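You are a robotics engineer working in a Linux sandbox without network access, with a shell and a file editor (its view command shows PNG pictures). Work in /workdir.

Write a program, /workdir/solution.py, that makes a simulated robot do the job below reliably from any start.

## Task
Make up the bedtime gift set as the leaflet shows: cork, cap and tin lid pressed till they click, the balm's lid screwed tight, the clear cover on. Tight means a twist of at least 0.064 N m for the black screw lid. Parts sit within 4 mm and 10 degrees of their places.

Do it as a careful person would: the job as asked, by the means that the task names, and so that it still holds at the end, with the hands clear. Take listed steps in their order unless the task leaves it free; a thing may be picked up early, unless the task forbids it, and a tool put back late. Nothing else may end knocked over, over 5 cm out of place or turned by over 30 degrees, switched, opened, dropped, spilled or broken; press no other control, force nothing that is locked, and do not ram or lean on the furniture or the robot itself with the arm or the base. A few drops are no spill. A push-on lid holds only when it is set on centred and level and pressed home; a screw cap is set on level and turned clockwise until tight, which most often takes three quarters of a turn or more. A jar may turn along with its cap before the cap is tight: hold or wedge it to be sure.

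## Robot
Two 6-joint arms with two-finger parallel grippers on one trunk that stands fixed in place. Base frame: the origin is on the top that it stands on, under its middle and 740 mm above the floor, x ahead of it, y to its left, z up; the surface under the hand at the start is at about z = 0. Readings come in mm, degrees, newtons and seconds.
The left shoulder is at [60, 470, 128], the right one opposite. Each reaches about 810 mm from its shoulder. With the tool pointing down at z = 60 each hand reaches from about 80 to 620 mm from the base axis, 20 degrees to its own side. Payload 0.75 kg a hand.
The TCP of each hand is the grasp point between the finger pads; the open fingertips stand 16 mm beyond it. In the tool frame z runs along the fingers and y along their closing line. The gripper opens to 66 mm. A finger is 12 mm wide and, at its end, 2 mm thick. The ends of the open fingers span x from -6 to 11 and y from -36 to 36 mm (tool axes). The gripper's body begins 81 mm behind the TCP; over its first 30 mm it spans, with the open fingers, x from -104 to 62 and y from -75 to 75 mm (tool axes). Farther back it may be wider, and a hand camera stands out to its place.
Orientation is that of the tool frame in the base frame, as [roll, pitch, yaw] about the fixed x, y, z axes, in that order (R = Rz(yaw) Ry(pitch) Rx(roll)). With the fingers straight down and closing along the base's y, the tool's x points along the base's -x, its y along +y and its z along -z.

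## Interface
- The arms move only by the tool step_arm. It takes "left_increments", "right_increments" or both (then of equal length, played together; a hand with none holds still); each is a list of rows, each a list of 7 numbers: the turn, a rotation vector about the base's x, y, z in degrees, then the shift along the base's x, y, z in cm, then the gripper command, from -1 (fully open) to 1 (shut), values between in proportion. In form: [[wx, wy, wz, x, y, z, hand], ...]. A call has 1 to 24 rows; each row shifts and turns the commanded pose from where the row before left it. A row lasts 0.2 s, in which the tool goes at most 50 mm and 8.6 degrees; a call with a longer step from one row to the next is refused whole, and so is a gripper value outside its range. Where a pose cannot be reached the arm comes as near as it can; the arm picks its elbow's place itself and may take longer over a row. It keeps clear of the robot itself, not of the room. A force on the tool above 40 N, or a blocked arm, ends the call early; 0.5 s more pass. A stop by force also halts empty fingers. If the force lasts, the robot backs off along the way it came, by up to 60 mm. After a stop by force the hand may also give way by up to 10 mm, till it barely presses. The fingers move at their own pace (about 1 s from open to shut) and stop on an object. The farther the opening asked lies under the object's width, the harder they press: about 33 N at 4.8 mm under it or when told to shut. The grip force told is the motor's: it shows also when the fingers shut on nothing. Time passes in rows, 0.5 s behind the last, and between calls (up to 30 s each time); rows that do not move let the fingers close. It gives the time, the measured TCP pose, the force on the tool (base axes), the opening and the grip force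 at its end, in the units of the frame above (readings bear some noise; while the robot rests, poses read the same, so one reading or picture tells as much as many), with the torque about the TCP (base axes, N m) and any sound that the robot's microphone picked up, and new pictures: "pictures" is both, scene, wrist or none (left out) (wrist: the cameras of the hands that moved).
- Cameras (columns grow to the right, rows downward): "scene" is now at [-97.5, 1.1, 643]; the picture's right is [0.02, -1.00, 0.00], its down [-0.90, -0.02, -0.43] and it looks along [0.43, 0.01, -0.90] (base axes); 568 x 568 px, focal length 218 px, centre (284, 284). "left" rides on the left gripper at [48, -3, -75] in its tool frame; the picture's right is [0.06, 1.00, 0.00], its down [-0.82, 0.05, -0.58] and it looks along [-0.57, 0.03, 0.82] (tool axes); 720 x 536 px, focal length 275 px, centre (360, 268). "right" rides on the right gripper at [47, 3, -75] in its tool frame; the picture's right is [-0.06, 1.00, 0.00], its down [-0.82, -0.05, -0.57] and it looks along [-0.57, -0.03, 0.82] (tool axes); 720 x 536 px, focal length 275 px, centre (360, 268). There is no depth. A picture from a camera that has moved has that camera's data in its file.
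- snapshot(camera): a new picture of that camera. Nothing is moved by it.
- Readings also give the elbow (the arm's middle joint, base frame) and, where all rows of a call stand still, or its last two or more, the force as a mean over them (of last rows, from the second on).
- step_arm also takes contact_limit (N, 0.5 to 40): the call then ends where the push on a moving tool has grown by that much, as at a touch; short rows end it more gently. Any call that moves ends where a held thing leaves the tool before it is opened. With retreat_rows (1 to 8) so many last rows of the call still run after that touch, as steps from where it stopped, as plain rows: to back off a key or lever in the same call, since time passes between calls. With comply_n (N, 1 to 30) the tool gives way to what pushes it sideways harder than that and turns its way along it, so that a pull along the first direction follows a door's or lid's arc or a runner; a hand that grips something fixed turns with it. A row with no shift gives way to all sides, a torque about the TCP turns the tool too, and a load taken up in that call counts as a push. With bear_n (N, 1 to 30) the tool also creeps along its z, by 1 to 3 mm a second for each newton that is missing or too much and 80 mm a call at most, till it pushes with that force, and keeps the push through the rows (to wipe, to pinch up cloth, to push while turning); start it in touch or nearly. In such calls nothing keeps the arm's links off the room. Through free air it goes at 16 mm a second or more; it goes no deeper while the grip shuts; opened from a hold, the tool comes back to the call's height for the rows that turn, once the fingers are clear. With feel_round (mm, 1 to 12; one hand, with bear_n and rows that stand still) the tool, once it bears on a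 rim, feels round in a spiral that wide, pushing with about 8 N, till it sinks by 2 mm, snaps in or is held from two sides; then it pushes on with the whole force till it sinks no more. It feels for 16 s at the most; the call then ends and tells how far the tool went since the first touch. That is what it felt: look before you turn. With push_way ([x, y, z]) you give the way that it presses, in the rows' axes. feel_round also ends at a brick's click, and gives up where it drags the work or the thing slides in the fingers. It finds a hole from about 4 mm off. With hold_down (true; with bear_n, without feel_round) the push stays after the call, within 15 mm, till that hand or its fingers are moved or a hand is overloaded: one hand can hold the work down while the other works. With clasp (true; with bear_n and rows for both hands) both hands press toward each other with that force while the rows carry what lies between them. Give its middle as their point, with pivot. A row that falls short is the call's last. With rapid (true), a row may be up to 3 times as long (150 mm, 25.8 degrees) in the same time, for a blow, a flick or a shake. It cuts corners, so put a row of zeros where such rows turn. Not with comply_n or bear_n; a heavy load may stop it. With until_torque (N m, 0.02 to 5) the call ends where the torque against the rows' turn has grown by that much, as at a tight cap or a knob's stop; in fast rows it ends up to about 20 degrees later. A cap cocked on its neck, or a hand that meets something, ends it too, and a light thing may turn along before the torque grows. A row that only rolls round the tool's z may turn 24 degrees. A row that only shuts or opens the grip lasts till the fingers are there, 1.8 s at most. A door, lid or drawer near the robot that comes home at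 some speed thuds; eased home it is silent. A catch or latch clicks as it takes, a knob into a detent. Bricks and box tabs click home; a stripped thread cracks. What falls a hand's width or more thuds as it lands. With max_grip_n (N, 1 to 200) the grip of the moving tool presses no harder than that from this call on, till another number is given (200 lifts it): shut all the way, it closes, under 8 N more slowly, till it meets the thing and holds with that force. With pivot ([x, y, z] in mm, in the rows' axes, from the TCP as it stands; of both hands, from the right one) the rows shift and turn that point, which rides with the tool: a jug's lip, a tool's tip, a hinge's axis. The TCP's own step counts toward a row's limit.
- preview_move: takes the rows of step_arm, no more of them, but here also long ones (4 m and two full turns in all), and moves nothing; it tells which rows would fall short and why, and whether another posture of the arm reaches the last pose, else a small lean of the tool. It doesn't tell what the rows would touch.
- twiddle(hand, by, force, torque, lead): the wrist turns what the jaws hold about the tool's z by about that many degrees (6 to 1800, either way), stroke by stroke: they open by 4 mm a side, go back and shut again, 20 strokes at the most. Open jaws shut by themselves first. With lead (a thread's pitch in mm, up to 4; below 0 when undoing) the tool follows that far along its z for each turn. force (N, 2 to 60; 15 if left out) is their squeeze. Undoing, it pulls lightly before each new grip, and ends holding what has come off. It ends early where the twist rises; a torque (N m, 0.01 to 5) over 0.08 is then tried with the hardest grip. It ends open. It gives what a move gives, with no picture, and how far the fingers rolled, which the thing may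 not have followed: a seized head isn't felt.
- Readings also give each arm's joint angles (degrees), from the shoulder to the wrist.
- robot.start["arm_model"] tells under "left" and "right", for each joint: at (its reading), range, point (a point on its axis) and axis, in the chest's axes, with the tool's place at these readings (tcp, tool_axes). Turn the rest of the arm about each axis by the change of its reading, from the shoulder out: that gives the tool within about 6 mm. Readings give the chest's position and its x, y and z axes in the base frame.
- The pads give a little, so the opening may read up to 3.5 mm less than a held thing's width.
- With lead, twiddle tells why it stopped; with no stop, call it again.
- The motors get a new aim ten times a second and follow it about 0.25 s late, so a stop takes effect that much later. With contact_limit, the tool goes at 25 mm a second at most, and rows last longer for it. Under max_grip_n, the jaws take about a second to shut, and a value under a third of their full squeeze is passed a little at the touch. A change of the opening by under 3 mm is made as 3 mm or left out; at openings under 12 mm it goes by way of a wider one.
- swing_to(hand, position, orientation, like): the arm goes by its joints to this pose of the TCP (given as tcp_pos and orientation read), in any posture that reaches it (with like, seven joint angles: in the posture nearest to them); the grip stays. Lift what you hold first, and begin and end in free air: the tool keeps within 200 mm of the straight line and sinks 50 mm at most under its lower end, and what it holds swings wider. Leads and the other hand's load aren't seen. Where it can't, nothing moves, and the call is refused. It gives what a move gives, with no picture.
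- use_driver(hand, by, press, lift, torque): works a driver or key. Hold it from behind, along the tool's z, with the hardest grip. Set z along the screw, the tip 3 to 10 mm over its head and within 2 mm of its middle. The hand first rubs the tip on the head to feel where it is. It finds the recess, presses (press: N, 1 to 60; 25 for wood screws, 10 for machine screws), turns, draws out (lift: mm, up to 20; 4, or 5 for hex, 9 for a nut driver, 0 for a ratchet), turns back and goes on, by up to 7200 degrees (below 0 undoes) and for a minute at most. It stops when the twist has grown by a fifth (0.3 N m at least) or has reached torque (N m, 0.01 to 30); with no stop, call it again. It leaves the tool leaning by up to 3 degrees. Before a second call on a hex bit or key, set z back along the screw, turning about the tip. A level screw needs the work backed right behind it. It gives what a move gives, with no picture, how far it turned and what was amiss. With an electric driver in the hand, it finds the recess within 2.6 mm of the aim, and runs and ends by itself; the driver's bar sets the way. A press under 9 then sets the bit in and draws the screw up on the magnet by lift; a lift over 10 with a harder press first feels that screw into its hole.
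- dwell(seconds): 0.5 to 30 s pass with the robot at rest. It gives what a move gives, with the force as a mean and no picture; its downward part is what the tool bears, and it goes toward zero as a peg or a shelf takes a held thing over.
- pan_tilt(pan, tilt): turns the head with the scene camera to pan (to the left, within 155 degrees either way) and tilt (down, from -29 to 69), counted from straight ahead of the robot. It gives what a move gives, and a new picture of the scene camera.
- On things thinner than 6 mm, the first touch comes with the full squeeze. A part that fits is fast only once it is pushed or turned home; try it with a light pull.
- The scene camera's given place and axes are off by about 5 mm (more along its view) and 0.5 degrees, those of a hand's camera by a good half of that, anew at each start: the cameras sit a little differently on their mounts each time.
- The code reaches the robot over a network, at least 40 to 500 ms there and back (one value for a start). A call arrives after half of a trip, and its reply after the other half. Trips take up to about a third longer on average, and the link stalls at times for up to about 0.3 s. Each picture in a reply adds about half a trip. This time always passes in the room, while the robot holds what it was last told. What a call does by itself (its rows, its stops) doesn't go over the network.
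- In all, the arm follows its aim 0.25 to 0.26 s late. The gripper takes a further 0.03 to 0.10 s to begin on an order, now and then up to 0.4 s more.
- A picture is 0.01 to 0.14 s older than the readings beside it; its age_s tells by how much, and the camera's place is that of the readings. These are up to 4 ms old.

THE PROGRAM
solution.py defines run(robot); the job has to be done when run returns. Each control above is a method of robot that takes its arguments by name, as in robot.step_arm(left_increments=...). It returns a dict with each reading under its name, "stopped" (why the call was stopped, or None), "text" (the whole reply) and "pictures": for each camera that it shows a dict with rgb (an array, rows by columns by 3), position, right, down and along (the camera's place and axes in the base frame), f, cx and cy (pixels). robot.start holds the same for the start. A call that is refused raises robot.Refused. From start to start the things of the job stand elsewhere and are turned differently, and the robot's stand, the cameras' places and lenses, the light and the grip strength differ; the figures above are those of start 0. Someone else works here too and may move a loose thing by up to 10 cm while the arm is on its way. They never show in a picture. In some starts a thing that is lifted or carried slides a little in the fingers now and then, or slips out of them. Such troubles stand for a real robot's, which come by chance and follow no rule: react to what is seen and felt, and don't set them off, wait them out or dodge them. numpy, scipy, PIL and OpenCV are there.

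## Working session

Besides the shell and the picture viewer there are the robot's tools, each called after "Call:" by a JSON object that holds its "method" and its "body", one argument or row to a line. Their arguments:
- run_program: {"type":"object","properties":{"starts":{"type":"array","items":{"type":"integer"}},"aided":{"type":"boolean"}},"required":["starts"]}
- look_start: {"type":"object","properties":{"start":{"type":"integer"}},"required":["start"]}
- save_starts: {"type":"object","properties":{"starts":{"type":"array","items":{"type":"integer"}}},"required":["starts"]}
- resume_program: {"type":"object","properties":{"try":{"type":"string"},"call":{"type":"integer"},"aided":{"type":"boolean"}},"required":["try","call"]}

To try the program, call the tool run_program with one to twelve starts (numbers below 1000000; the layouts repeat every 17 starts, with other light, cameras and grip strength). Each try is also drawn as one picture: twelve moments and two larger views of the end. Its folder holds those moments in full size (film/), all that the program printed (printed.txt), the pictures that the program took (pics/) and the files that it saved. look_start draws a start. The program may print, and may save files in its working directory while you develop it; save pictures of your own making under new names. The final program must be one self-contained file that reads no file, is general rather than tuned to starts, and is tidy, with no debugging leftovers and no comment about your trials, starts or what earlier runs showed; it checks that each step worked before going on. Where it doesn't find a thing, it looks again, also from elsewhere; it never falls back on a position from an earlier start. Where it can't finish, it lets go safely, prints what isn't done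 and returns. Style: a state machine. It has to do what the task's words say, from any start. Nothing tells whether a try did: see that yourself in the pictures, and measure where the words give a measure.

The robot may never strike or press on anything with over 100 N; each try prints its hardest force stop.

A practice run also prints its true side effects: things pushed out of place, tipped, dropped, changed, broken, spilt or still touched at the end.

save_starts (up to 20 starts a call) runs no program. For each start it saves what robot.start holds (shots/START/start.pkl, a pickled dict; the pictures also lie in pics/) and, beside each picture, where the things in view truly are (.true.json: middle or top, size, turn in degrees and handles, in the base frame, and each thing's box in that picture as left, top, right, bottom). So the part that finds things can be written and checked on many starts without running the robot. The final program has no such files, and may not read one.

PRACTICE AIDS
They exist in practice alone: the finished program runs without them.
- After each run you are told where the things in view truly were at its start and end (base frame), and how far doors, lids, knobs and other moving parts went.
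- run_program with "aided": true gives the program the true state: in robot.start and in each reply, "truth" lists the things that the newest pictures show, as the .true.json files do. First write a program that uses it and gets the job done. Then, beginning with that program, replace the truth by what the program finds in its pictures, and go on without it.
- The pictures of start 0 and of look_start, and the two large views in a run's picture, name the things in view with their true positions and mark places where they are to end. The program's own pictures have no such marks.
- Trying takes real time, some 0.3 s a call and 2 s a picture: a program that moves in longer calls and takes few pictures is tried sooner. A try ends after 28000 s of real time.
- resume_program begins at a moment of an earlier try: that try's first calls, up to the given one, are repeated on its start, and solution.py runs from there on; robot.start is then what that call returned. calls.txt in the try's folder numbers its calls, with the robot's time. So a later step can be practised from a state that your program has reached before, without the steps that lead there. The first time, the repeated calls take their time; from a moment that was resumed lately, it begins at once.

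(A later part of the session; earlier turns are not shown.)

```bash
cd /workdir; cat src/e_view.py src/f_arm.py
```

```text
# ---------------------------------------------------------------- matching shapes to pictures

def camera_pose(picture):
    axes = np.array([picture["right"], picture["down"], picture["along"]]).T
    return frame(rot(rotvec(axes)), picture["position"])


def sample(image, at):
    """The image's values at these pixel positions; zero outside it."""
    at = np.asarray(at, np.float32)
    flat = at.reshape(-1, 2)
    rows = np.pad(flat, ((0, -len(flat) % 256 or 256), (0, 0))).reshape(-1, 256, 2)
    values = cv2.remap(image, rows, None, cv2.INTER_LINEAR)
    return values.reshape(-1, *image.shape[2:])[:len(flat)].reshape(at.shape[:-1] + image.shape[2:])


class Match:
    """A pose of a shape in a camera's axes, and how the picture bears it out."""

    def __init__(self, pose, seen=0.0, support=0.0, information=None, pull=None, surprise=0.0):
        self.pose = pose
        self.seen = seen  # the share of its lines that is in sight
        self.support = support  # the share of those that lies on edges of the picture
        self.information, self.pull, self.surprise = information, pull, surprise
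        self.merit = support - 0.004 * surprise


class View:
    """One picture, with the body of the camera that took it."""

    def __init__(self, picture, camera):
        self.camera = camera
        self.rgb = picture["rgb"]
        self.f = picture["f"]
        self.centre = np.array([picture["cx"], picture["cy"]]) - 0.5
        self.size = np.array(self.rgb.shape[1::-1])
        self.image = cv2.GaussianBlur(self.rgb.astype(np.float32), (0, 0), 0.6)
        tone = np.log(cv2.GaussianBlur(self.image, (0, 0), 0.6) + 25)
        gx, gy = cv2.Sobel(tone, -1, 1, 0) / 8, cv2.Sobel(tone, -1, 0, 1) / 8
        xx, yy, xy = ((a * b) @ np.ones(3, np.float32) for a, b in ((gx, gx), (gy, gy), (gx, gy)))
        self.grain = {0: np.dstack([xx - yy, 2 * xy]) / (xx + yy + np.float32(0.035 ** 2))[..., None]}

    def project(self, points):
        return self.f * points[..., :2] / np.maximum(points[..., 2:], 1) + self.centre

    def agreement(self, pixels, normals, blur):
        """Near 1 where an edge runs across the normal, near -1 where one runs along it."""
        if blur not in self.grain:
            self.grain[blur] = cv2.GaussianBlur(self.grain[0], (0, 0), blur) * max(1, 0.6 * blur)
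        nx, ny = normals[..., 0], normals[..., 1]
        grain = sample(self.grain[blur], pixels)
        return grain[..., 0] * (nx * nx - ny * ny) + grain[..., 1] * 2 * nx * ny

    def shown(self, pose, points, blockers):
        """Which points of a thing at this pose are in the picture and not hidden."""
        points = apply(pose, points)
        pixels = self.project(points)
        free = (points[:, 2] > 15) & ((pixels > 4) & (pixels < self.size - 5)).all(1)
        for shape, place in blockers:
            free[free] = ~shape.hides(place[:3, 3], apply(place, points[free]), 0.6)
        return free

    def lines(self, shape, pose, blockers, most=320):
        """Points on the shape's lines that are in sight, the lines' ways, and the share in sight."""
        eye = inv(pose)[:3, 3]
        step = np.clip(shape.radius * self.f / norm(eye) / 28, 2.5, 6) / self.f
        points, ways = shape.edges(eye, step)
        keep = np.flatnonzero(self.shown(pose, points, blockers))
        seen = len(keep) / len(points) if len(keep) >= 14 else 0.0
        keep = keep[np.linspace(0, len(keep) - 1, min(most, len(keep))).astype(int)]
        return points[keep], ways[keep], seen

    def trace(self, pose, points, ways):
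        """The points' pixels, the lines' normals there, and the pixels' moves per move of the pose."""
        seen = apply(pose, points)
        lens = np.zeros((len(seen), 2, 3))
        lens[:, 0, 0] = lens[:, 1, 1] = 1
        lens[:, :, 2] = -seen[:, :2] / seen[:, 2:]
        by_shift = (lens * (self.f / seen[:, 2])[:, None, None]) @ pose[:3, :3]
        along = np.einsum("nij,nj->ni", by_shift, ways)
        along /= np.linalg.norm(along, axis=1)[:, None] + 1e-9
        moves = np.concatenate([by_shift, np.cross(points[:, None], by_shift)], axis=2)
        return self.project(seen), along[:, ::-1] * (1, -1), moves

    def snap(self, pixels, normals, reach):
        """How far along the normals the nearest clear edges lie, and how clear they are."""
        steps = np.arange(-reach - 1, reach + 1.01, 0.5)
        across = pixels[:, None] + normals[:, None] * steps[:, None]
        beside = normals[:, None, ::-1] * (1.3, -1.3)
        colours = sum(sample(self.image, across + k * beside) for k in (-1, 0, 1)) / 3
        slope = np.linalg.norm(colours[:, 2:] - colours[:, :-2], axis=2)
        left, middle, right = slope[:, :-2], slope[:, 1:-1], slope[:, 2:]
        steps = steps[2:-2]
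        merit = np.sqrt(middle) * (middle >= left) * (middle > right) * np.exp(-(steps / reach) ** 2)
        best = np.arange(len(pixels)), merit.argmax(1)
        a, b, c = left[best], middle[best], right[best]
        offsets = steps[best[1]] + 0.5 * np.clip(0.5 * (a - c) / (a - 2 * b + c - 1e-6), -0.5, 0.5)
        return offsets, (merit[best] > 0) * b ** 2 / (b ** 2 + 6.0 ** 2)

    def candidates(self, shape, pose, covariance, blockers):
        """The few poses within the doubt whose lines lie best on edges of the picture."""
        points, ways, seen = self.lines(shape, pose, blockers, most=110)
        if not seen:
            return []
        pixels, normals, moves = self.trace(pose, points, ways)
        root = np.linalg.cholesky(covariance)
        across = np.einsum("ni,nij->nj", normals, moves) @ root
        _, reach, axes = np.linalg.svd(across / np.sqrt(len(points)), full_matrices=False)
        if reach[0] < 0.7:
            return [pose]
        basis = root @ axes.T * (reach > 0.15)
        if not shape.period:
            basis[5] = 0
        flow = (moves @ basis).reshape(-1, 6).astype(np.float32)
        dice = np.random.default_rng(0)
        best, width = np.zeros((1, 6)), np.full(6, 1.5)
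        for blur in [b for b in (4, 2) if reach[0] > 1.5 * b] + [1]:
            tries = best[dice.integers(len(best), size=1500)] + dice.normal(size=(1500, 6)) * width
            tries = np.vstack([best, tries])
            shifted = pixels + (tries.astype(np.float32) @ flow.T).reshape(len(tries), -1, 2)
            score = self.agreement(shifted, normals, blur).mean(1) - 0.004 * (tries ** 2).sum(1)
            best = tries[distinct(tries * reach, score, 1.5 * blur, 12 if blur > 1 else 3)]
            width = np.minimum(0.6 * blur / (reach + 1e-9), 0.7)
        return [moved(pose, basis @ b) for b in best]

    def polish(self, shape, pose, expected, covariance, blockers):
        """Settles the pose on the picture's edges, held by what was expected."""
        stiffness = np.linalg.inv(covariance)
        for reach, renew in ((3.5, True), (2.5, False), (2, True), (1.5, False)):
            if renew:
                points, ways, seen = self.lines(shape, pose, blockers)
                if not seen:
                    return Match(pose)
            pixels, normals, moves = self.trace(pose, points, ways)
            offsets, clarity = self.snap(pixels, normals, reach)
            A = np.einsum("ni,nij->nj", normals, moves)
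            astray, step = motion(pose, expected), np.zeros(6)
            for _ in range(4):
                misses = offsets - A @ step
                weights = clarity / (1 + (misses / (0.25 * reach)) ** 2) / 0.3 ** 2 * min(1, 40 / len(A))
                information = A.T @ (A * weights[:, None])
                step = np.linalg.solve(information + stiffness,
                                       A.T @ (weights * offsets) - stiffness @ astray)
            pose = moved(pose, step)
        misses = offsets - A @ step
        agreement = np.clip(self.agreement(pixels + moves @ step, normals, 0), 0, 1)
        support = np.mean(np.sqrt(agreement) * np.exp(-(misses / 0.9) ** 2) * (clarity > 0))
        return Match(pose, seen, support, information, A.T @ (weights * misses),
                     (astray + step) @ stiffness @ (astray + step))

    def match(self, shape, expected, covariance, blockers):
        matches = [self.polish(shape, pose, expected, covariance, blockers)
                   for pose in self.candidates(shape, expected, covariance, blockers)]
        return max(matches, key=lambda m: m.merit, default=Match(expected))

    def narrowed(self, shape, pose, covariance, within):
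        """The covariance, given that the shape lies within so many pixels of the right place."""
        moves = self.trace(pose, shape.corners, shape.corners)[2].reshape(-1, 6)
        return np.linalg.inv(np.linalg.inv(covariance) + moves.T @ moves / len(moves) / within ** 2)

    def tinted(self, colours):
        """1 where the picture has one of these colours."""
        hue, saturation, brightness = cv2.split(cv2.cvtColor(self.image / 255, cv2.COLOR_RGB2HSV))
        masks = [((hue - h[0]) % 360 <= h[1] - h[0]) & (s[0] <= saturation) & (saturation <= s[1])
                 & (v[0] <= brightness) & (brightness <= v[1] + 0.01)
                 for h, s, v in (COLOURS[colour] for colour in colours)]
        return np.float32(np.any(masks, axis=0))

    def floor(self, height, step):
        """The points at that height, in the base frame, that every step-th pixel looks at."""
        eye = self.camera.pose()
        pixels = np.mgrid[:self.size[0]:step, :self.size[1]:step].reshape(2, -1).T
        rays = np.c_[(pixels - self.centre) / self.f, np.ones(len(pixels))] @ eye[:3, :3].T
        rays = rays[rays[:, 2] < -0.3]
        return eye[:3, 3] + rays * (height - eye[2, 3]) / rays[:, 2:]

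    def sweep(self, shape, tints, spots, yaws, blockers):
        """The poses, of these spots and yaws, at which the shape's colours and lines show best."""
        base, core = inv(self.camera.pose()), shape.core()
        colours, least = tints
        shares = sample(self.tinted(colours), self.project(apply(base, spots[:, None] + core))).mean(1)
        fitting = shares >= least
        fitting[fitting] = self.shown(base, spots[fitting] + core[-7:].mean(0), blockers)
        spots, shares = spots[fitting], shares[fitting]
        reach, found = max(35, 0.6 * shape.radius), []
        for middle in spots[distinct(spots, shares, reach, 60 if shape.radius < 50 else 6)]:
            near = spots[np.linalg.norm(spots - middle, axis=1) < reach]
            steps = np.float32((near - middle) @ base[:3, :3].T)[:, None]
            for yaw in yaws:
                pose = base @ upright(*middle, yaw)
                points, ways, seen = self.lines(shape, pose, blockers, most=70)
                if seen > 0.2:
                    normals = self.trace(pose, points, ways)[1]
                    pixels = self.project(np.float32(apply(pose, points)) + steps)
                    scores = self.agreement(pixels, normals, 2).mean(1) * min(1, 0.4 + seen)
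                    found.append((*near[scores.argmax()], yaw, scores.max()))
        found = np.reshape(found, (-1, 5))
        places = found[:, :4] * (1, 1, 1, np.radians(shape.radius))
        return [upright(*found[i, :4]) for i in distinct(places, found[:, 4], 0.25 * shape.radius, 4)]


def distinct(points, scores, apart, count):
    """The indices of the best points that lie at least so far from one another."""
    scores, chosen = np.array(scores, float), []
    while len(chosen) < count and len(scores) and scores.max() > -np.inf:
        chosen.append(scores.argmax())
        scores[np.linalg.norm(points - points[chosen[-1]], axis=1) < apart] = -np.inf
    return chosen


# ---------------------------------------------------------------- moving an arm

PLAY = np.radians([0.2, 0.85, 0.48, 0.25, 0.3, 0.22])  # how far friction makes each joint trail
SAG = np.radians([0, 2.3, 1.1, 0, 0, 0])  # how far the arm's weight draws it, per metre of lever
STIFFNESS = np.array([62, 111, 144, 8, 54, 5.6]) * 1e3  # N mm per radian
SLACK = doubt(0.6, 0.2)  # what the arm's model leaves unexplained
SHOULDER, ROLL, FINE = 1, 5, [0, 3, 4, 5]
WIDEST, HARDEST = 66.0, 200.0


class Trouble(Exception):
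    """A step did not work out."""


class Arm:
    def __init__(self, robot, side, belief):
        self.robot, self.side, self.belief = robot, side, belief
        self.chain = Chain(robot.start, side)
        self.base = Shape([Solid(np.vstack([circle(r, z, *self.chain.shoulder[:2], n=16) for z in (0, top)]))
                           for r, top in ((92, 135), (45, 330))])
        errors = np.radians([1.3, 0.6, 0.6, 2.3, 2.3, 2.3, 0.01, 1.5, 1.5, 2, 2, 0.01])
        self.joints = belief.put(Joints(self.chain), None, np.zeros(12), np.diag(errors ** 2))
        self.hand = belief.put(Body(), self.joints, np.eye(4), SLACK)
        self.fingers = belief.put(Part("fingers", None), self.hand, np.eye(4), doubt(0.4, 0.1))
        self.sounds = ""
        self.read(robot.start)
        mount = inv(self.reading) @ camera_pose(robot.start["pictures"][side])
        self.camera = belief.put(Body(), self.hand, mount, doubt(2.5, 0.25))
        self.bias, self.way = np.zeros(6), np.zeros(6)
        self.opening, self.grip_limit = WIDEST, HARDEST
        self.load = None
        self.let_drift()

    def read(self, reply):
        self.reply = reply
        self.sounds += " " + str(reply.get("heard") or "")
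        turned = Rotation.from_euler("xyz", reply[self.side + "_orientation"], degrees=True)
        self.reading = frame(turned.as_matrix(), reply[self.side + "_tcp_pos"])
        angles = np.radians(reply[self.side + "_joint angles"])[JOINTS]
        exact = self.chain.inverse(self.reading, angles)
        self.q = angles if exact is None else exact
        self.belief.fade(self.hand, np.exp(-norm(self.q - self.joints.q)), SLACK)
        self.joints.read(self.q)
        self.width = reply[self.side + "_grip_width"]
        self.squeeze = reply[self.side + "_gripper_force"]
        self.fingers.looks = fingers(round(self.width))
        elbow, wrist = reply[self.side + "_elbow"], apply(self.reading, self.chain.wrist)
        hand = np.vstack([oblong(166, 150, z, x=-21) for z in (-81, -120)] + [oblong(20, 80, 16)])
        self.links = Shape([self.base.solids[0], bar(self.chain.shoulder, elbow, 45), bar(elbow, wrist, 45),
                            bar(wrist, apply(self.reading, (0, 0, -100)), 45), Solid(apply(self.reading, hand))])

    def pose(self):
        return self.hand.pose()

    def solve(self, goal, near=None, margin=4.0):
        """The readings of the joints at which the hand truly has that pose, or None."""
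        goal = goal @ inv(self.hand.value)
        if self.chain.stretch(goal) > 0.995:
            return None
        q = self.chain.inverse(goal, self.posture(goal) if near is None else near)
        if q is None:
            return None
        if near is None:
            q = wrap(q, 2 * np.pi)
        q = q - self.joints.error_at(q)
        low, high = self.chain.limits.T
        return q if np.degrees(np.minimum(q - low, high - q)).min() > margin else None

    def posture(self, goal):
        """Roughly the joint angles for the goal, with the elbow up and the wrist bent down."""
        q = np.radians([0, 20, 70, 0, 80, 0.0])
        x, y, _ = apply(goal, self.chain.wrist) - self.chain.shoulder
        q[0] = np.arctan2(y, x) * np.sign(self.chain.axes[0, 2])
        T, J = self.chain.forward(q)
        q[ROLL] = np.radians(yaw_of(inv(T) @ goal)) * np.sign(J[3:, ROLL] @ T[:3, 2])
        return q

    def rates(self, point):
        """How a point that rides with the hand shifts and turns per radian of each joint."""
        T, J = self.joints.forward()
        return np.vstack([J[:3] + np.cross(J[3:].T, point - T[:3, 3]).T, J[3:]])

    def let_drift(self):
        """The commanded pose is no longer known, except that it is near the measured one."""
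        self.command, self.aim, self.adrift = self.reading, self.q, True

    def anchor(self):
        """In free air: makes the commanded pose known again."""
        if self.adrift:
            orientation = Rotation.from_matrix(self.command[:3, :3]).as_euler("xyz", degrees=True)
            try:
                self.read(self.robot.swing_to(
                    hand=self.side, position=self.command[:3, 3].tolist(), orientation=orientation.tolist(),
                    like=self.reply[self.side + "_joint angles"]))
            except self.robot.Refused:
                note("anchor refused")  #D
                return
            self.adrift = False

    def play(self, aims, hold=0, look=False):
        """Sends joint aims, one a row."""
        rows, grip = [], 1 - 2 * self.opening / WIDEST
        for aim in aims:
            pose = self.chain.forward(aim)[0]
            step = gap(pose, self.command)
            count = int(max(norm(step[:3]) / 48, np.degrees(norm(step[3:])) / 8.4)) + 1
            rows += [[*np.degrees(step[3:] / count).tolist(), *(step[:3] / 10 / count).tolist(), grip]] * count
            self.command, self.aim = pose, aim
        rows += [[0, 0, 0, 0, 0, 0, grip]] * hold
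        for first in range(0, len(rows), 24):
            pictures = "wrist" if look and first + 24 >= len(rows) else "none"
            self.read(self.robot.step_arm(**{self.side + "_increments": rows[first:first + 24]},
                                          pictures=pictures, max_grip_n=self.grip_limit))
            short = any(key.startswith(self.side + " hand out of reach") for key in self.reply)
            if self.reply["stopped"] or short:
                self.let_drift()
                raise Trouble(f"the {self.side} arm stopped: {self.reply['stopped'] or 'out of reach'}")

    def rest(self, q):
        """The aim that holds the joints at q with no help from friction."""
        return q + SAG * self.joints.levers_at(q) + self.bias

    def lead(self, path):
        """The aims that draw the joints along the path against their friction."""
        aims, turned, last = [], np.zeros(6), self.q.copy()
        for q in path:
            going = np.abs(q - last) > np.radians(0.05)
            way = np.where(going, np.sign(q - last), self.way)
            turned = turned * (way == self.way) + np.abs(q - last) * going
            self.way, last = way, np.where(going, q, last)
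            aims.append(self.rest(q) + way * PLAY)
        return aims, turned

    def follow(self, poses, look=False, free=True, shake=0.0):
        """Goes through the poses, one a row. In free air it learns how far the joints trail."""
        path, q = [], self.q
        for pose in poses:
            q = self.solve(pose, q, margin=1.0)
            if q is None:
                raise Trouble(f"the {self.side} arm cannot reach where it has to go")
            path.append(q)
        aims, turned = self.lead(path)
        if shake:
            aims += [aims[-1], *shaken(self.rest(q), shake)]
            turned[FINE], self.way = np.inf, np.zeros(6)
        self.play(aims, 1, look)
        if free:
            self.bias += np.minimum(turned / np.radians(1.0), 0.8) * np.clip(q - self.q, -0.02, 0.02)

    def line(self, start, goal, pace):
        """Poses on the straight way, at most pace mm apart, that ease in at the goal."""
        way = gap(goal, start)
        count = int(max(norm(way[:3]) / pace, np.degrees(norm(way[3:])) / 5)) + 1
        return [nudge(start, way * share) for share in eased(count)]

    def go(self, goal, pace=20, **options):
        self.follow(self.line(self.pose(), goal, pace), **options)

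    def correct(self, error, look=False):
        """Adds the hand's error to the command, which creeps up on the goal without overshoot."""
        self.play([self.aim + np.linalg.lstsq(self.joints.forward()[1], error, rcond=1e-5)[0]], 1, look)

    def trim(self, point, error, shake, look=False):
        """Takes out a point's level error and its yaw with the joints that follow small orders."""
        weights = np.array([10, 10, 0, 60, 60, 1000])
        aim = self.aim.copy()
        aim[FINE] += np.linalg.lstsq(self.rates(point)[:, FINE] * weights[:, None],
                                     error * weights, rcond=None)[0]
        self.play(shaken(aim, shake), 1, look)

    def sink(self, point, depth, wiggle=0.0, look=False):
        """Lowers the point by the shoulder alone, which keeps it on a known arc."""
        rate = self.rates(point)[2, SHOULDER]
        first = self.rest(self.q)[SHOULDER] - np.sign(rate) * PLAY[SHOULDER]
        aims = np.tile(self.aim, (int(depth / 2) + 2, 1))
        aims[:, SHOULDER] = first - np.linspace(0, depth, len(aims)) / rate
        aims[:-1, ROLL] += np.radians(wiggle) * (-1) ** np.arange(len(aims) - 1)
        self.way[SHOULDER] = -np.sign(rate)
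        self.play(aims, 1, look)

    def bear(self, q, point, force):
        """From the joint angles q, at which the point touches, presses straight down."""
        give = -force * self.rates(point)[2] / STIFFNESS
        aim = self.rest(q) + give + PLAY * np.tanh(give / PLAY)
        self.play([self.aim + (aim - self.aim) * share for share in (0.33, 0.67, 1)], 1)

    def set_fingers(self, opening, limit=HARDEST):
        self.opening, self.grip_limit = float(np.clip(opening, 0, WIDEST)), limit
        self.play([], 3)

    def view(self):
        """A picture from where the hand is now."""
        pictures = self.reply.get("pictures") or {}
        if self.side not in pictures:
            pictures = self.robot.snapshot(camera=self.side)["pictures"]
        return View(pictures[self.side], self.camera)


def eased(count):
    """Shares of a way in count even steps, of which the last is cut into two."""
    return [k / count for k in range(1, count)] + [1 - 0.3 / count, 1.0]


def shaken(aim, degrees):
    """The aim with a jerk of the hand's roll, which frees the light joints from friction."""
    return [aim, aim + np.radians(degrees) * np.eye(6)[ROLL], aim]
```

```bash
cd /workdir; cat src/g_world.py src/h_plan.py
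```

```text
# ---------------------------------------------------------------- keeping track of the things

FOUND, SURE = 0.5, 0.85  # levels of trust
FLATS = {"packaging board": BOARD_TOP, "goods board": BOARD_TOP, "box": FLOOR, "foam": FOAM_TOP}
BOARDS = ("packaging board", "goods board")


def on_plane(mm, degrees):
    return doubt((mm, mm, 0), (0, 0, degrees))


def covers(part, points):
    """Which points lie over or under the part."""
    local = apply(inv(part.pose()), points)[..., :2]
    if not part.shape.period:
        return np.linalg.norm(local, axis=-1) < part.shape.radius
    return (np.abs(local) < part.shape.corners[:, :2].max(0)).all(-1)


def rides_on(body, other):
    return body.parent is not None and (body.parent is other or rides_on(body.parent, other))


def weight(match):
    """How far a match counts as a find: less if much of the thing is hidden."""
    return match.merit * min(1, 0.55 + 0.6 * match.seen)


class World:
    def __init__(self, robot):
        self.robot = robot
        self.belief = Belief()
        self.arms = {side: Arm(robot, side, self.belief) for side in ("left", "right")}
        self.head = Body()
        self.parts = {name: Part(name, SHAPES[name]) for name in TINTS}

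    def present(self):
        return [part for part in self.parts.values() if part.trust]

    def scene(self, reply):
        picture = reply["pictures"]["scene"]
        self.belief.put(self.head, None, camera_pose(picture), doubt((5, 5, 8), 0.5))
        return View(picture, self.head)

    def blockers(self, view, *left_out):
        eye = view.camera.pose()
        things = [part for part in self.present() if part.name not in BOARDS and part not in left_out]
        things += [arm.fingers for arm in self.arms.values()]
        return ([(thing.looks, inv(thing.pose()) @ eye) for thing in things]
                + [(arm.base if arm.camera is view.camera else arm.links, eye) for arm in self.arms.values()])

    def laden(self, part):
        """The part and all that rides on it, and their shape as a whole."""
        group = [part] + [other for other in self.present() if rides_on(other, part)]
        if len(group) == 1:
            return group, part.looks
        shapes = [member.looks.mapped(inv(part.pose()) @ member.pose()) for member in group]
        return group, Shape([solid for shape in shapes for solid in shape.solids],
                            [shape.marks for shape in shapes], 360)

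    def match(self, view, part, extra=0):
        pose, covariance = self.belief.guess(part, view.camera)
        group, shape = self.laden(part) if part.name == "box" else ([part], part.looks)
        return view.match(shape, pose, covariance + extra, self.blockers(view, *group))

    def accept(self, view, part, match, slack=0.1):
        temper = np.linalg.inv(np.eye(6) + match.information @ doubt(slack, slack))
        self.belief.observe(part, view.camera, match.pose, temper @ match.information, temper @ match.pull)

    def fit(self, view, part, *doubts, least=0.45, slack=0.1):
        """Updates the part's pose from the view, allowing for the doubts if that fits better.

        Tells whether the part was there, or None if too little of it is in sight.
        """
        best, extra = self.match(view, part), 0
        for wider in doubts:
            if best.merit < 0.8 and best.seen > 0.2:
                match = self.match(view, part, wider)
                if match.merit > best.merit + 0.07:
                    best, extra = match, wider
        good = best.support > least and best.seen > 0.12
        trace_fit(self, view, part, best, extra, good, least)  #D
        if good:
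            self.belief.loosen(part, extra)
            self.accept(view, part, best, slack)
            return True
        return False if best.seen > 0.45 else None

    def scan(self, view, seek=True):
        """Checks the loose things near the camera, the clearest first, and seeks the doubtful ones."""
        eye = view.camera.pose()[:3, 3]
        near = [part for part in self.present() if not part.parent and part.name != "leaflet"
                and norm(part.pose()[:3, 3] - eye) < 520]
        for part in near:
            self.belief.loosen(part, on_plane(0.2, 0.1 * bool(part.shape.period)))
        for part in [part for part in near if not self.fit(view, part, least=0.72, slack=0.2)]:
            there = self.fit(view, part, on_plane(5, 4), slack=0.3)
            if there is False:
                part.trust = 0.0
            if not there:
                near.remove(part)
        for part in near:
            part.trust += 0.3
        self.search(view, [part for part in self.parts.values()
                           if seek and part.trust < SURE and not part.parent and part.name != "leaflet"])
        return near

    def search(self, view, parts):
        """Seeks the parts all over the view; a better find replaces a doubtful one."""
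        for group in ([p for p in parts if p.shape.radius > 50], [p for p in parts if p.shape.radius <= 50]):
            finds = {part: self.best_place(view, part) for part in group}
            while finds:
                part = max(finds, key=lambda p: weight(finds[p][0]))
                match, place = finds.pop(part)
                if weight(match) > max(FOUND, part.trust):
                    self.stand(part, place)
                    self.accept(view, part, match, 0.3)
                    part.trust = weight(match)
                    for other, (_, spot) in finds.items():
                        if spot is not None and norm(spot[:2, 3] - place[:2, 3]) < 40 + part.shape.radius:
                            finds[other] = self.best_place(view, other)

    def best_place(self, view, part):
        group, shape = self.laden(part)
        blockers = self.blockers(view, *group)
        half = 45 if part.name == "leaflet" else shape.period / 2
        yaws = np.arange(-half, half, max(3, 300 / shape.radius)) if half else [0]
        tints = TINTS[part.name] if len(group) == 1 else (("purple", "pink"), 0.15)
        spread_of = np.sqrt(self.belief.guess(view.camera, None)[1].diagonal())
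        tilt = 0.3 + np.degrees(spread_of[3:].max())
        loose = doubt((30, 30, 0.5 + spread_of[:3].max()), (tilt, tilt, 20))
        base, best, place = inv(view.camera.pose()), Match(None), None
        for pose in view.sweep(shape, tints, self.spots(view, group), yaws, blockers):
            match = view.match(shape, base @ pose, view.narrowed(shape, base @ pose, loose, 2.5), blockers)
            if match.seen > 0.35 and weight(match) > weight(best):
                best, place = match, pose
        trace_search(self, view, part, best)  #D
        return best, place

    def spots(self, view, group):
        """The free places in view where the group's first part could stand."""
        size = group[0].shape.radius
        others = [other for other in self.present() if other not in group]
        flats = [other for other in others if other.name in FLATS and group[0].name not in BOARDS
                 and other.shape.radius > size]
        levels = [0] + [flat.pose()[2, 3] + FLATS[flat.name] for flat in flats]
        found = []
        for level in {round(level) for level in levels}:
            spots = view.floor(level, 3 if size < 50 else 4)
            under = np.array([np.ones(len(spots))] + [covers(flat, spots) for flat in flats])
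            found.append(spots[np.round((under.T * levels).max(1)) == level])
        spots = np.vstack(found)
        spots = spots[(np.abs(spots[:, :2] - (350, 0)) < (350 if size > 200 else 280, 600)).all(1)]
        for other in others:
            if other not in flats and (group[0].name in BOARDS) <= (other.name in BOARDS):
                spots = spots[~covers(other, spots)]
        return spots

    def stand(self, part, pose):
        """Sets the part down; one without a front is taken to face the way the goods board does."""
        board = self.parts["goods board"]
        if board.trust and not part.shape.period:
            pose = pose @ turn("z", yaw_of(board.pose()))
        self.belief.put(part, None, pose, doubt((30, 30, 0.4), (0.1, 0.1, 20 * bool(part.shape.period))))

    def terrain(self, *left_out):
        solids = [apply(part.pose(), solid.corners) for part in self.parts.values()
                  if part.value is not None and part not in left_out for solid in part.shape.bulk]
        return Terrain(solids + [solid.corners for arm in self.arms.values() for solid in arm.base.solids])


class Terrain:
    """The height of whatever stands on the table, on a grid."""

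    CELL, CORNER = 2.0, np.array([-200.0, -800.0])

    def __init__(self, solids):
        self.maps = {0: np.zeros((800, 550), np.float32)}
        for corners in sorted(solids, key=lambda c: c[:, 2].max()):
            outline = cv2.convexHull(np.int32((corners[:, :2] - self.CORNER) / self.CELL * 16))
            cv2.fillConvexPoly(self.maps[0], outline, float(corners[:, 2].max()), shift=4)

    def headroom(self, points, margin):
        """How far the points stay above everything within that margin of them."""
        if margin not in self.maps:
            cells = 2 * round(margin / self.CELL) + 1
            disc = cv2.getStructuringElement(cv2.MORPH_ELLIPSE, (cells, cells))
            self.maps[margin] = cv2.dilate(self.maps[0], disc)
        x, y = np.clip(np.round((points[:, :2] - self.CORNER) / self.CELL), 0, (549, 799)).astype(int).T
        return (points[:, 2] - self.maps[margin][y, x]).min()

    def room(self, points):
        """The widest of a few margins that the points keep; 0 if they keep none."""
        return max([0] + [m for m in (2, 4, 8, 12) if self.headroom(points, m) > min(m, 2)])


def between(a, b, count):
    return np.linspace(np.array(a, float), np.array(b, float), count)


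@lru_cache(maxsize=None)
def hand_points(opening):
    """Points on the underside of a hand, in the tool frame."""
    rails = [between(a, b, 12) for a, b in (
        ((8, 0, 17), (20, 6, -45)), ((8, 2.3, 17), (20, 29, -45)),
        ((-1, 0, 17), (-24, 6, -45)), ((-1, 2.3, 17), (-24, 29, -45)))]
    finger = np.vstack(rails + [[(x, y, -55) for x in (-25, 0, 22) for y in (15, 30, 40)]])
    finger = finger + (0, opening / 2, 0)
    body = [(x, y, -81) for x in np.linspace(-104, 62, 12) for y in np.linspace(-75, 75, 11)]
    camera = [(x, y, -70) for x in (37, 57) for y in (-12, 12)]
    return np.vstack([finger, finger * (1, -1, 1), body, camera])


# ---------------------------------------------------------------- choosing grips and ways

PAD = 3.0  # the middle of the finger pads, along the tool's x
ALL_ROUND = range(-180, 180, 15)
SQUARE = (0, 90, 180, -90)


class Fit:
    """Where a part belongs, and how it is held on its way there.

    It ends at place on its host, which it first meets entry mm above that. The fingers close on
    the point, depth mm beyond the TCP, with at most force newtons; widths gives the part's width for
    each yaw that the hand may have. closure names the state that makes a lid fast.
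    """

    def __init__(self, host, place, entry, point, widths, depth=10.0, force=HARDEST, closure=None):
        self.host, self.place, self.entry = host, shift(*place), entry
        self.point, self.depth, self.force = point, depth, force
        self.widths = widths if isinstance(widths, dict) else dict.fromkeys(ALL_ROUND, widths)
        self.soft, self.closure = force < HARDEST, closure


def in_foam(name, height, widths):
    return Fit("foam", (*HOLES[name], 0), FOAM_TOP, (0, 0, height), widths)


def on_top(host, place, entry, height, width, closure="press", **options):
    return Fit(host, (0, 0, place), entry, (0, 0, height), width, 12.5, closure=closure, **options)


# The leaflet's steps, in their order.
FITS = {
    "foam": Fit("box", (0, 0, FLOOR), BOX_TOP - FLOOR, (32.5, 31.5, 10.5), {1.5: 26, -178.5: 26}, force=12),
    "salts jar": in_foam("salts jar", 36, 42),
    "mist bottle": in_foam("mist bottle", 48, 32),
    "candle tin": in_foam("candle tin", 32, 50),
    "tin lid": on_top("candle tin", 40, 8, 7.5, 52),
    "spray cap": on_top("mist bottle", 70, 12.3, 13, 25),
    "cork": on_top("salts jar", 56.2, 7.8, 14.5, 36, force=11),
    "tea caddy": in_foam("tea caddy", 40, {0: 28, 180: 28, 90: 40, -90: 40}),
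    "balm jar": in_foam("balm jar", 31, dict.fromkeys(SQUARE, 36)),
    "screw lid": on_top("balm jar", 37.2, 7.3, 7.5, 34, "screw"),
    "green roll-on": in_foam("green roll-on", 52, 21.5),
    "purple roll-on": in_foam("purple roll-on", 52, 21.5),
    "cover": Fit("box", (0, 0, FLOOR), BOX_TOP - FLOOR, (0, 0, 110.5), {90: 20, -90: 20}),
}


def raised(pose, height):
    return shift(0, 0, height) @ pose


def underside(shape):
    """Points that stand for the shape when it is carried over other things."""
    low, high = shape.corners.min(0), shape.corners.max(0)
    if shape.radius < 40:
        return shape.corners
    return np.array([(x, y, 0) for x in np.linspace(low[0], high[0], 9)
                     for y in np.linspace(low[1], high[1], 13)])


class Plan:
    """hold: the hand's pose on the part; spin: the part's yaw in its place."""

    def __init__(self, arm, hold, spin, width):
        self.arm, self.hold, self.spin, self.width = arm, hold, spin, width
        self.opening = min(width + 17, WIDEST)


def plan_transfer(world, arm, part, shunned):
    """The best way for this arm to hold the part, other than the shunned ones; None if there is none."""
    fit = FITS[part.name]
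    terrain = world.terrain(part)
    seat = world.parts[fit.host].pose() @ fit.place
    turning = fit.closure == "screw"
    options = []
    for yaw, width in fit.widths.items():
        for lean in (0,) if turning else (0, 7, 14, 21, 28, 35, -7, -14, -21, -28):
            hold = (upright(*fit.point, yaw) @ turn("y", -lean) @ DOWN
                    @ shift(-1.0 if turning else -PAD, 0, -fit.depth))
            pick = part.pose() @ hold
            at_pick = terrain.room(apply(pick, hand_points(Plan(arm, hold, 0, width).opening)))
            if not at_pick or arm.chain.stretch(raised(pick, 90)) > 0.985:
                continue
            tried = sum(plan.arm is arm and norm(motion(hold, plan.hold)[3:]) < 0.3 for plan in shunned)
            for spin in wrap(np.arange(0, 360, part.shape.period or 15)):
                place = seat @ turn("z", spin) @ hold
                stretch = arm.chain.stretch(raised(place, fit.entry + 40))
                at_place = stretch < 0.985 and terrain.room(apply(place, hand_points(width + 8)))
                if at_place:
                    label_astray = (fit.host == "foam") * (5 * (spin != 0) + abs(spin) / 45)
                    cost = (abs(lean) / 7 + 12 / at_pick + 12 / at_place + 60 * max(0, stretch - 0.94)
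                            + 0.7 * (awkward(arm, pick) + awkward(arm, place)) + label_astray + 3 * tried)
                    options.append((cost, pick, place, Plan(arm, hold, spin, width)))
    for cost, pick, place, plan in sorted(options, key=lambda option: option[0])[:80]:
        if all(arm.solve(pose, margin=10) is not None for pose in (pick, place)):
            note("plan", arm.side, part.name, "cost", cost, "yaw", yaw_of(pick @ DOWN), yaw_of(place @ DOWN), "lean", tilt_of(pick @ DOWN), "spin", plan.spin, "stretch", arm.chain.stretch(place))  #D
            return plan
    return None


def awkward(arm, pose):
    """0 with the hand's camera on the side of the shoulder, 2 with it on the far side."""
    out = pose[:2, 3] - arm.chain.shoulder[:2]
    return 1 + pose[:2, 0] @ out / norm(out) / max(norm(pose[:2, 0]), 0.3)


def overlook(arm, spot, height):
    """A pose from which the hand's camera sees that spot."""
    x, y = out = np.asarray(spot[:2]) - arm.chain.shoulder[:2]
    at = arm.chain.shoulder[:2] + out * np.clip(norm(out), 230, 540) / norm(out)
    return within_reach(arm, upright(*at, height, np.degrees(np.arctan2(y, x))) @ DOWN)


def within_reach(arm, pose):
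    """The pose, with the fingers leaning outward if the arm is too short otherwise."""
    out = np.r_[pose[:2, 3] - arm.chain.shoulder[:2], 0]
    lean = np.r_[0, 0, 0, np.cross(out, (0, 0, 1)) / norm(out) * np.radians(2)]
    for _ in range(25):
        if arm.chain.stretch(pose) < 0.988:
            break
        pose = nudge(pose, lean)
    return pose


def route(world, arm, goal):
    """Poses that lead up, over everything in the way and down to the goal."""
    start, end = arm.pose(), arm.solve(goal)
    if end is None:
        raise Trouble(f"the {arm.side} arm cannot reach where it has to go")
    first, last = (q + arm.joints.error_at(q) for q in (arm.q, end))
    way = gap(goal, start)
    turned = max(norm(way[3:]), abs((last - first)[[0, 5]] @ (1, -1)) if abs(last[5] - first[5]) > 2 else 0)
    count = int(max(norm(way[:2]) / 36, np.degrees(turned) / 7)) + 1
    shares = np.array([0] + eased(count))
    poses = [frame(arm.chain.forward(first + (last - first) * s)[0][:3, :3], start[:3, 3] + way[:3] * s)
             for s in shares]
    points = hand_points(round(max(arm.width, arm.opening)))
    if arm.load:
        points = np.vstack([points, apply(arm.load.value, underside(arm.load.shape))])
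    terrain = world.terrain(arm.load)
    needed = np.array([p[2, 3] + max(0, 16 - terrain.headroom(apply(p, points), 18)) for p in poses])
    heights = np.minimum(np.maximum.accumulate(needed), np.maximum.accumulate(needed[::-1])[::-1])
    heights = np.maximum(heights, np.maximum(np.r_[heights[0], heights[:-1]], np.r_[heights[1:], heights[-1]]) - 12)
    heights = np.max(heights[:, None] - 30 * np.abs(np.subtract.outer(*[np.arange(len(poses))] * 2)), axis=0)
    over = [within_reach(arm, raised(p, h - p[2, 3])) for p, h in zip(poses, heights)]
    up = arm.line(start, over[0], 22) if heights[0] > start[2, 3] + 2 else []
    down = arm.line(over[-1], goal, 22) if heights[-1] > goal[2, 3] + 2 else [goal]
    return up + over[1:] + down
```

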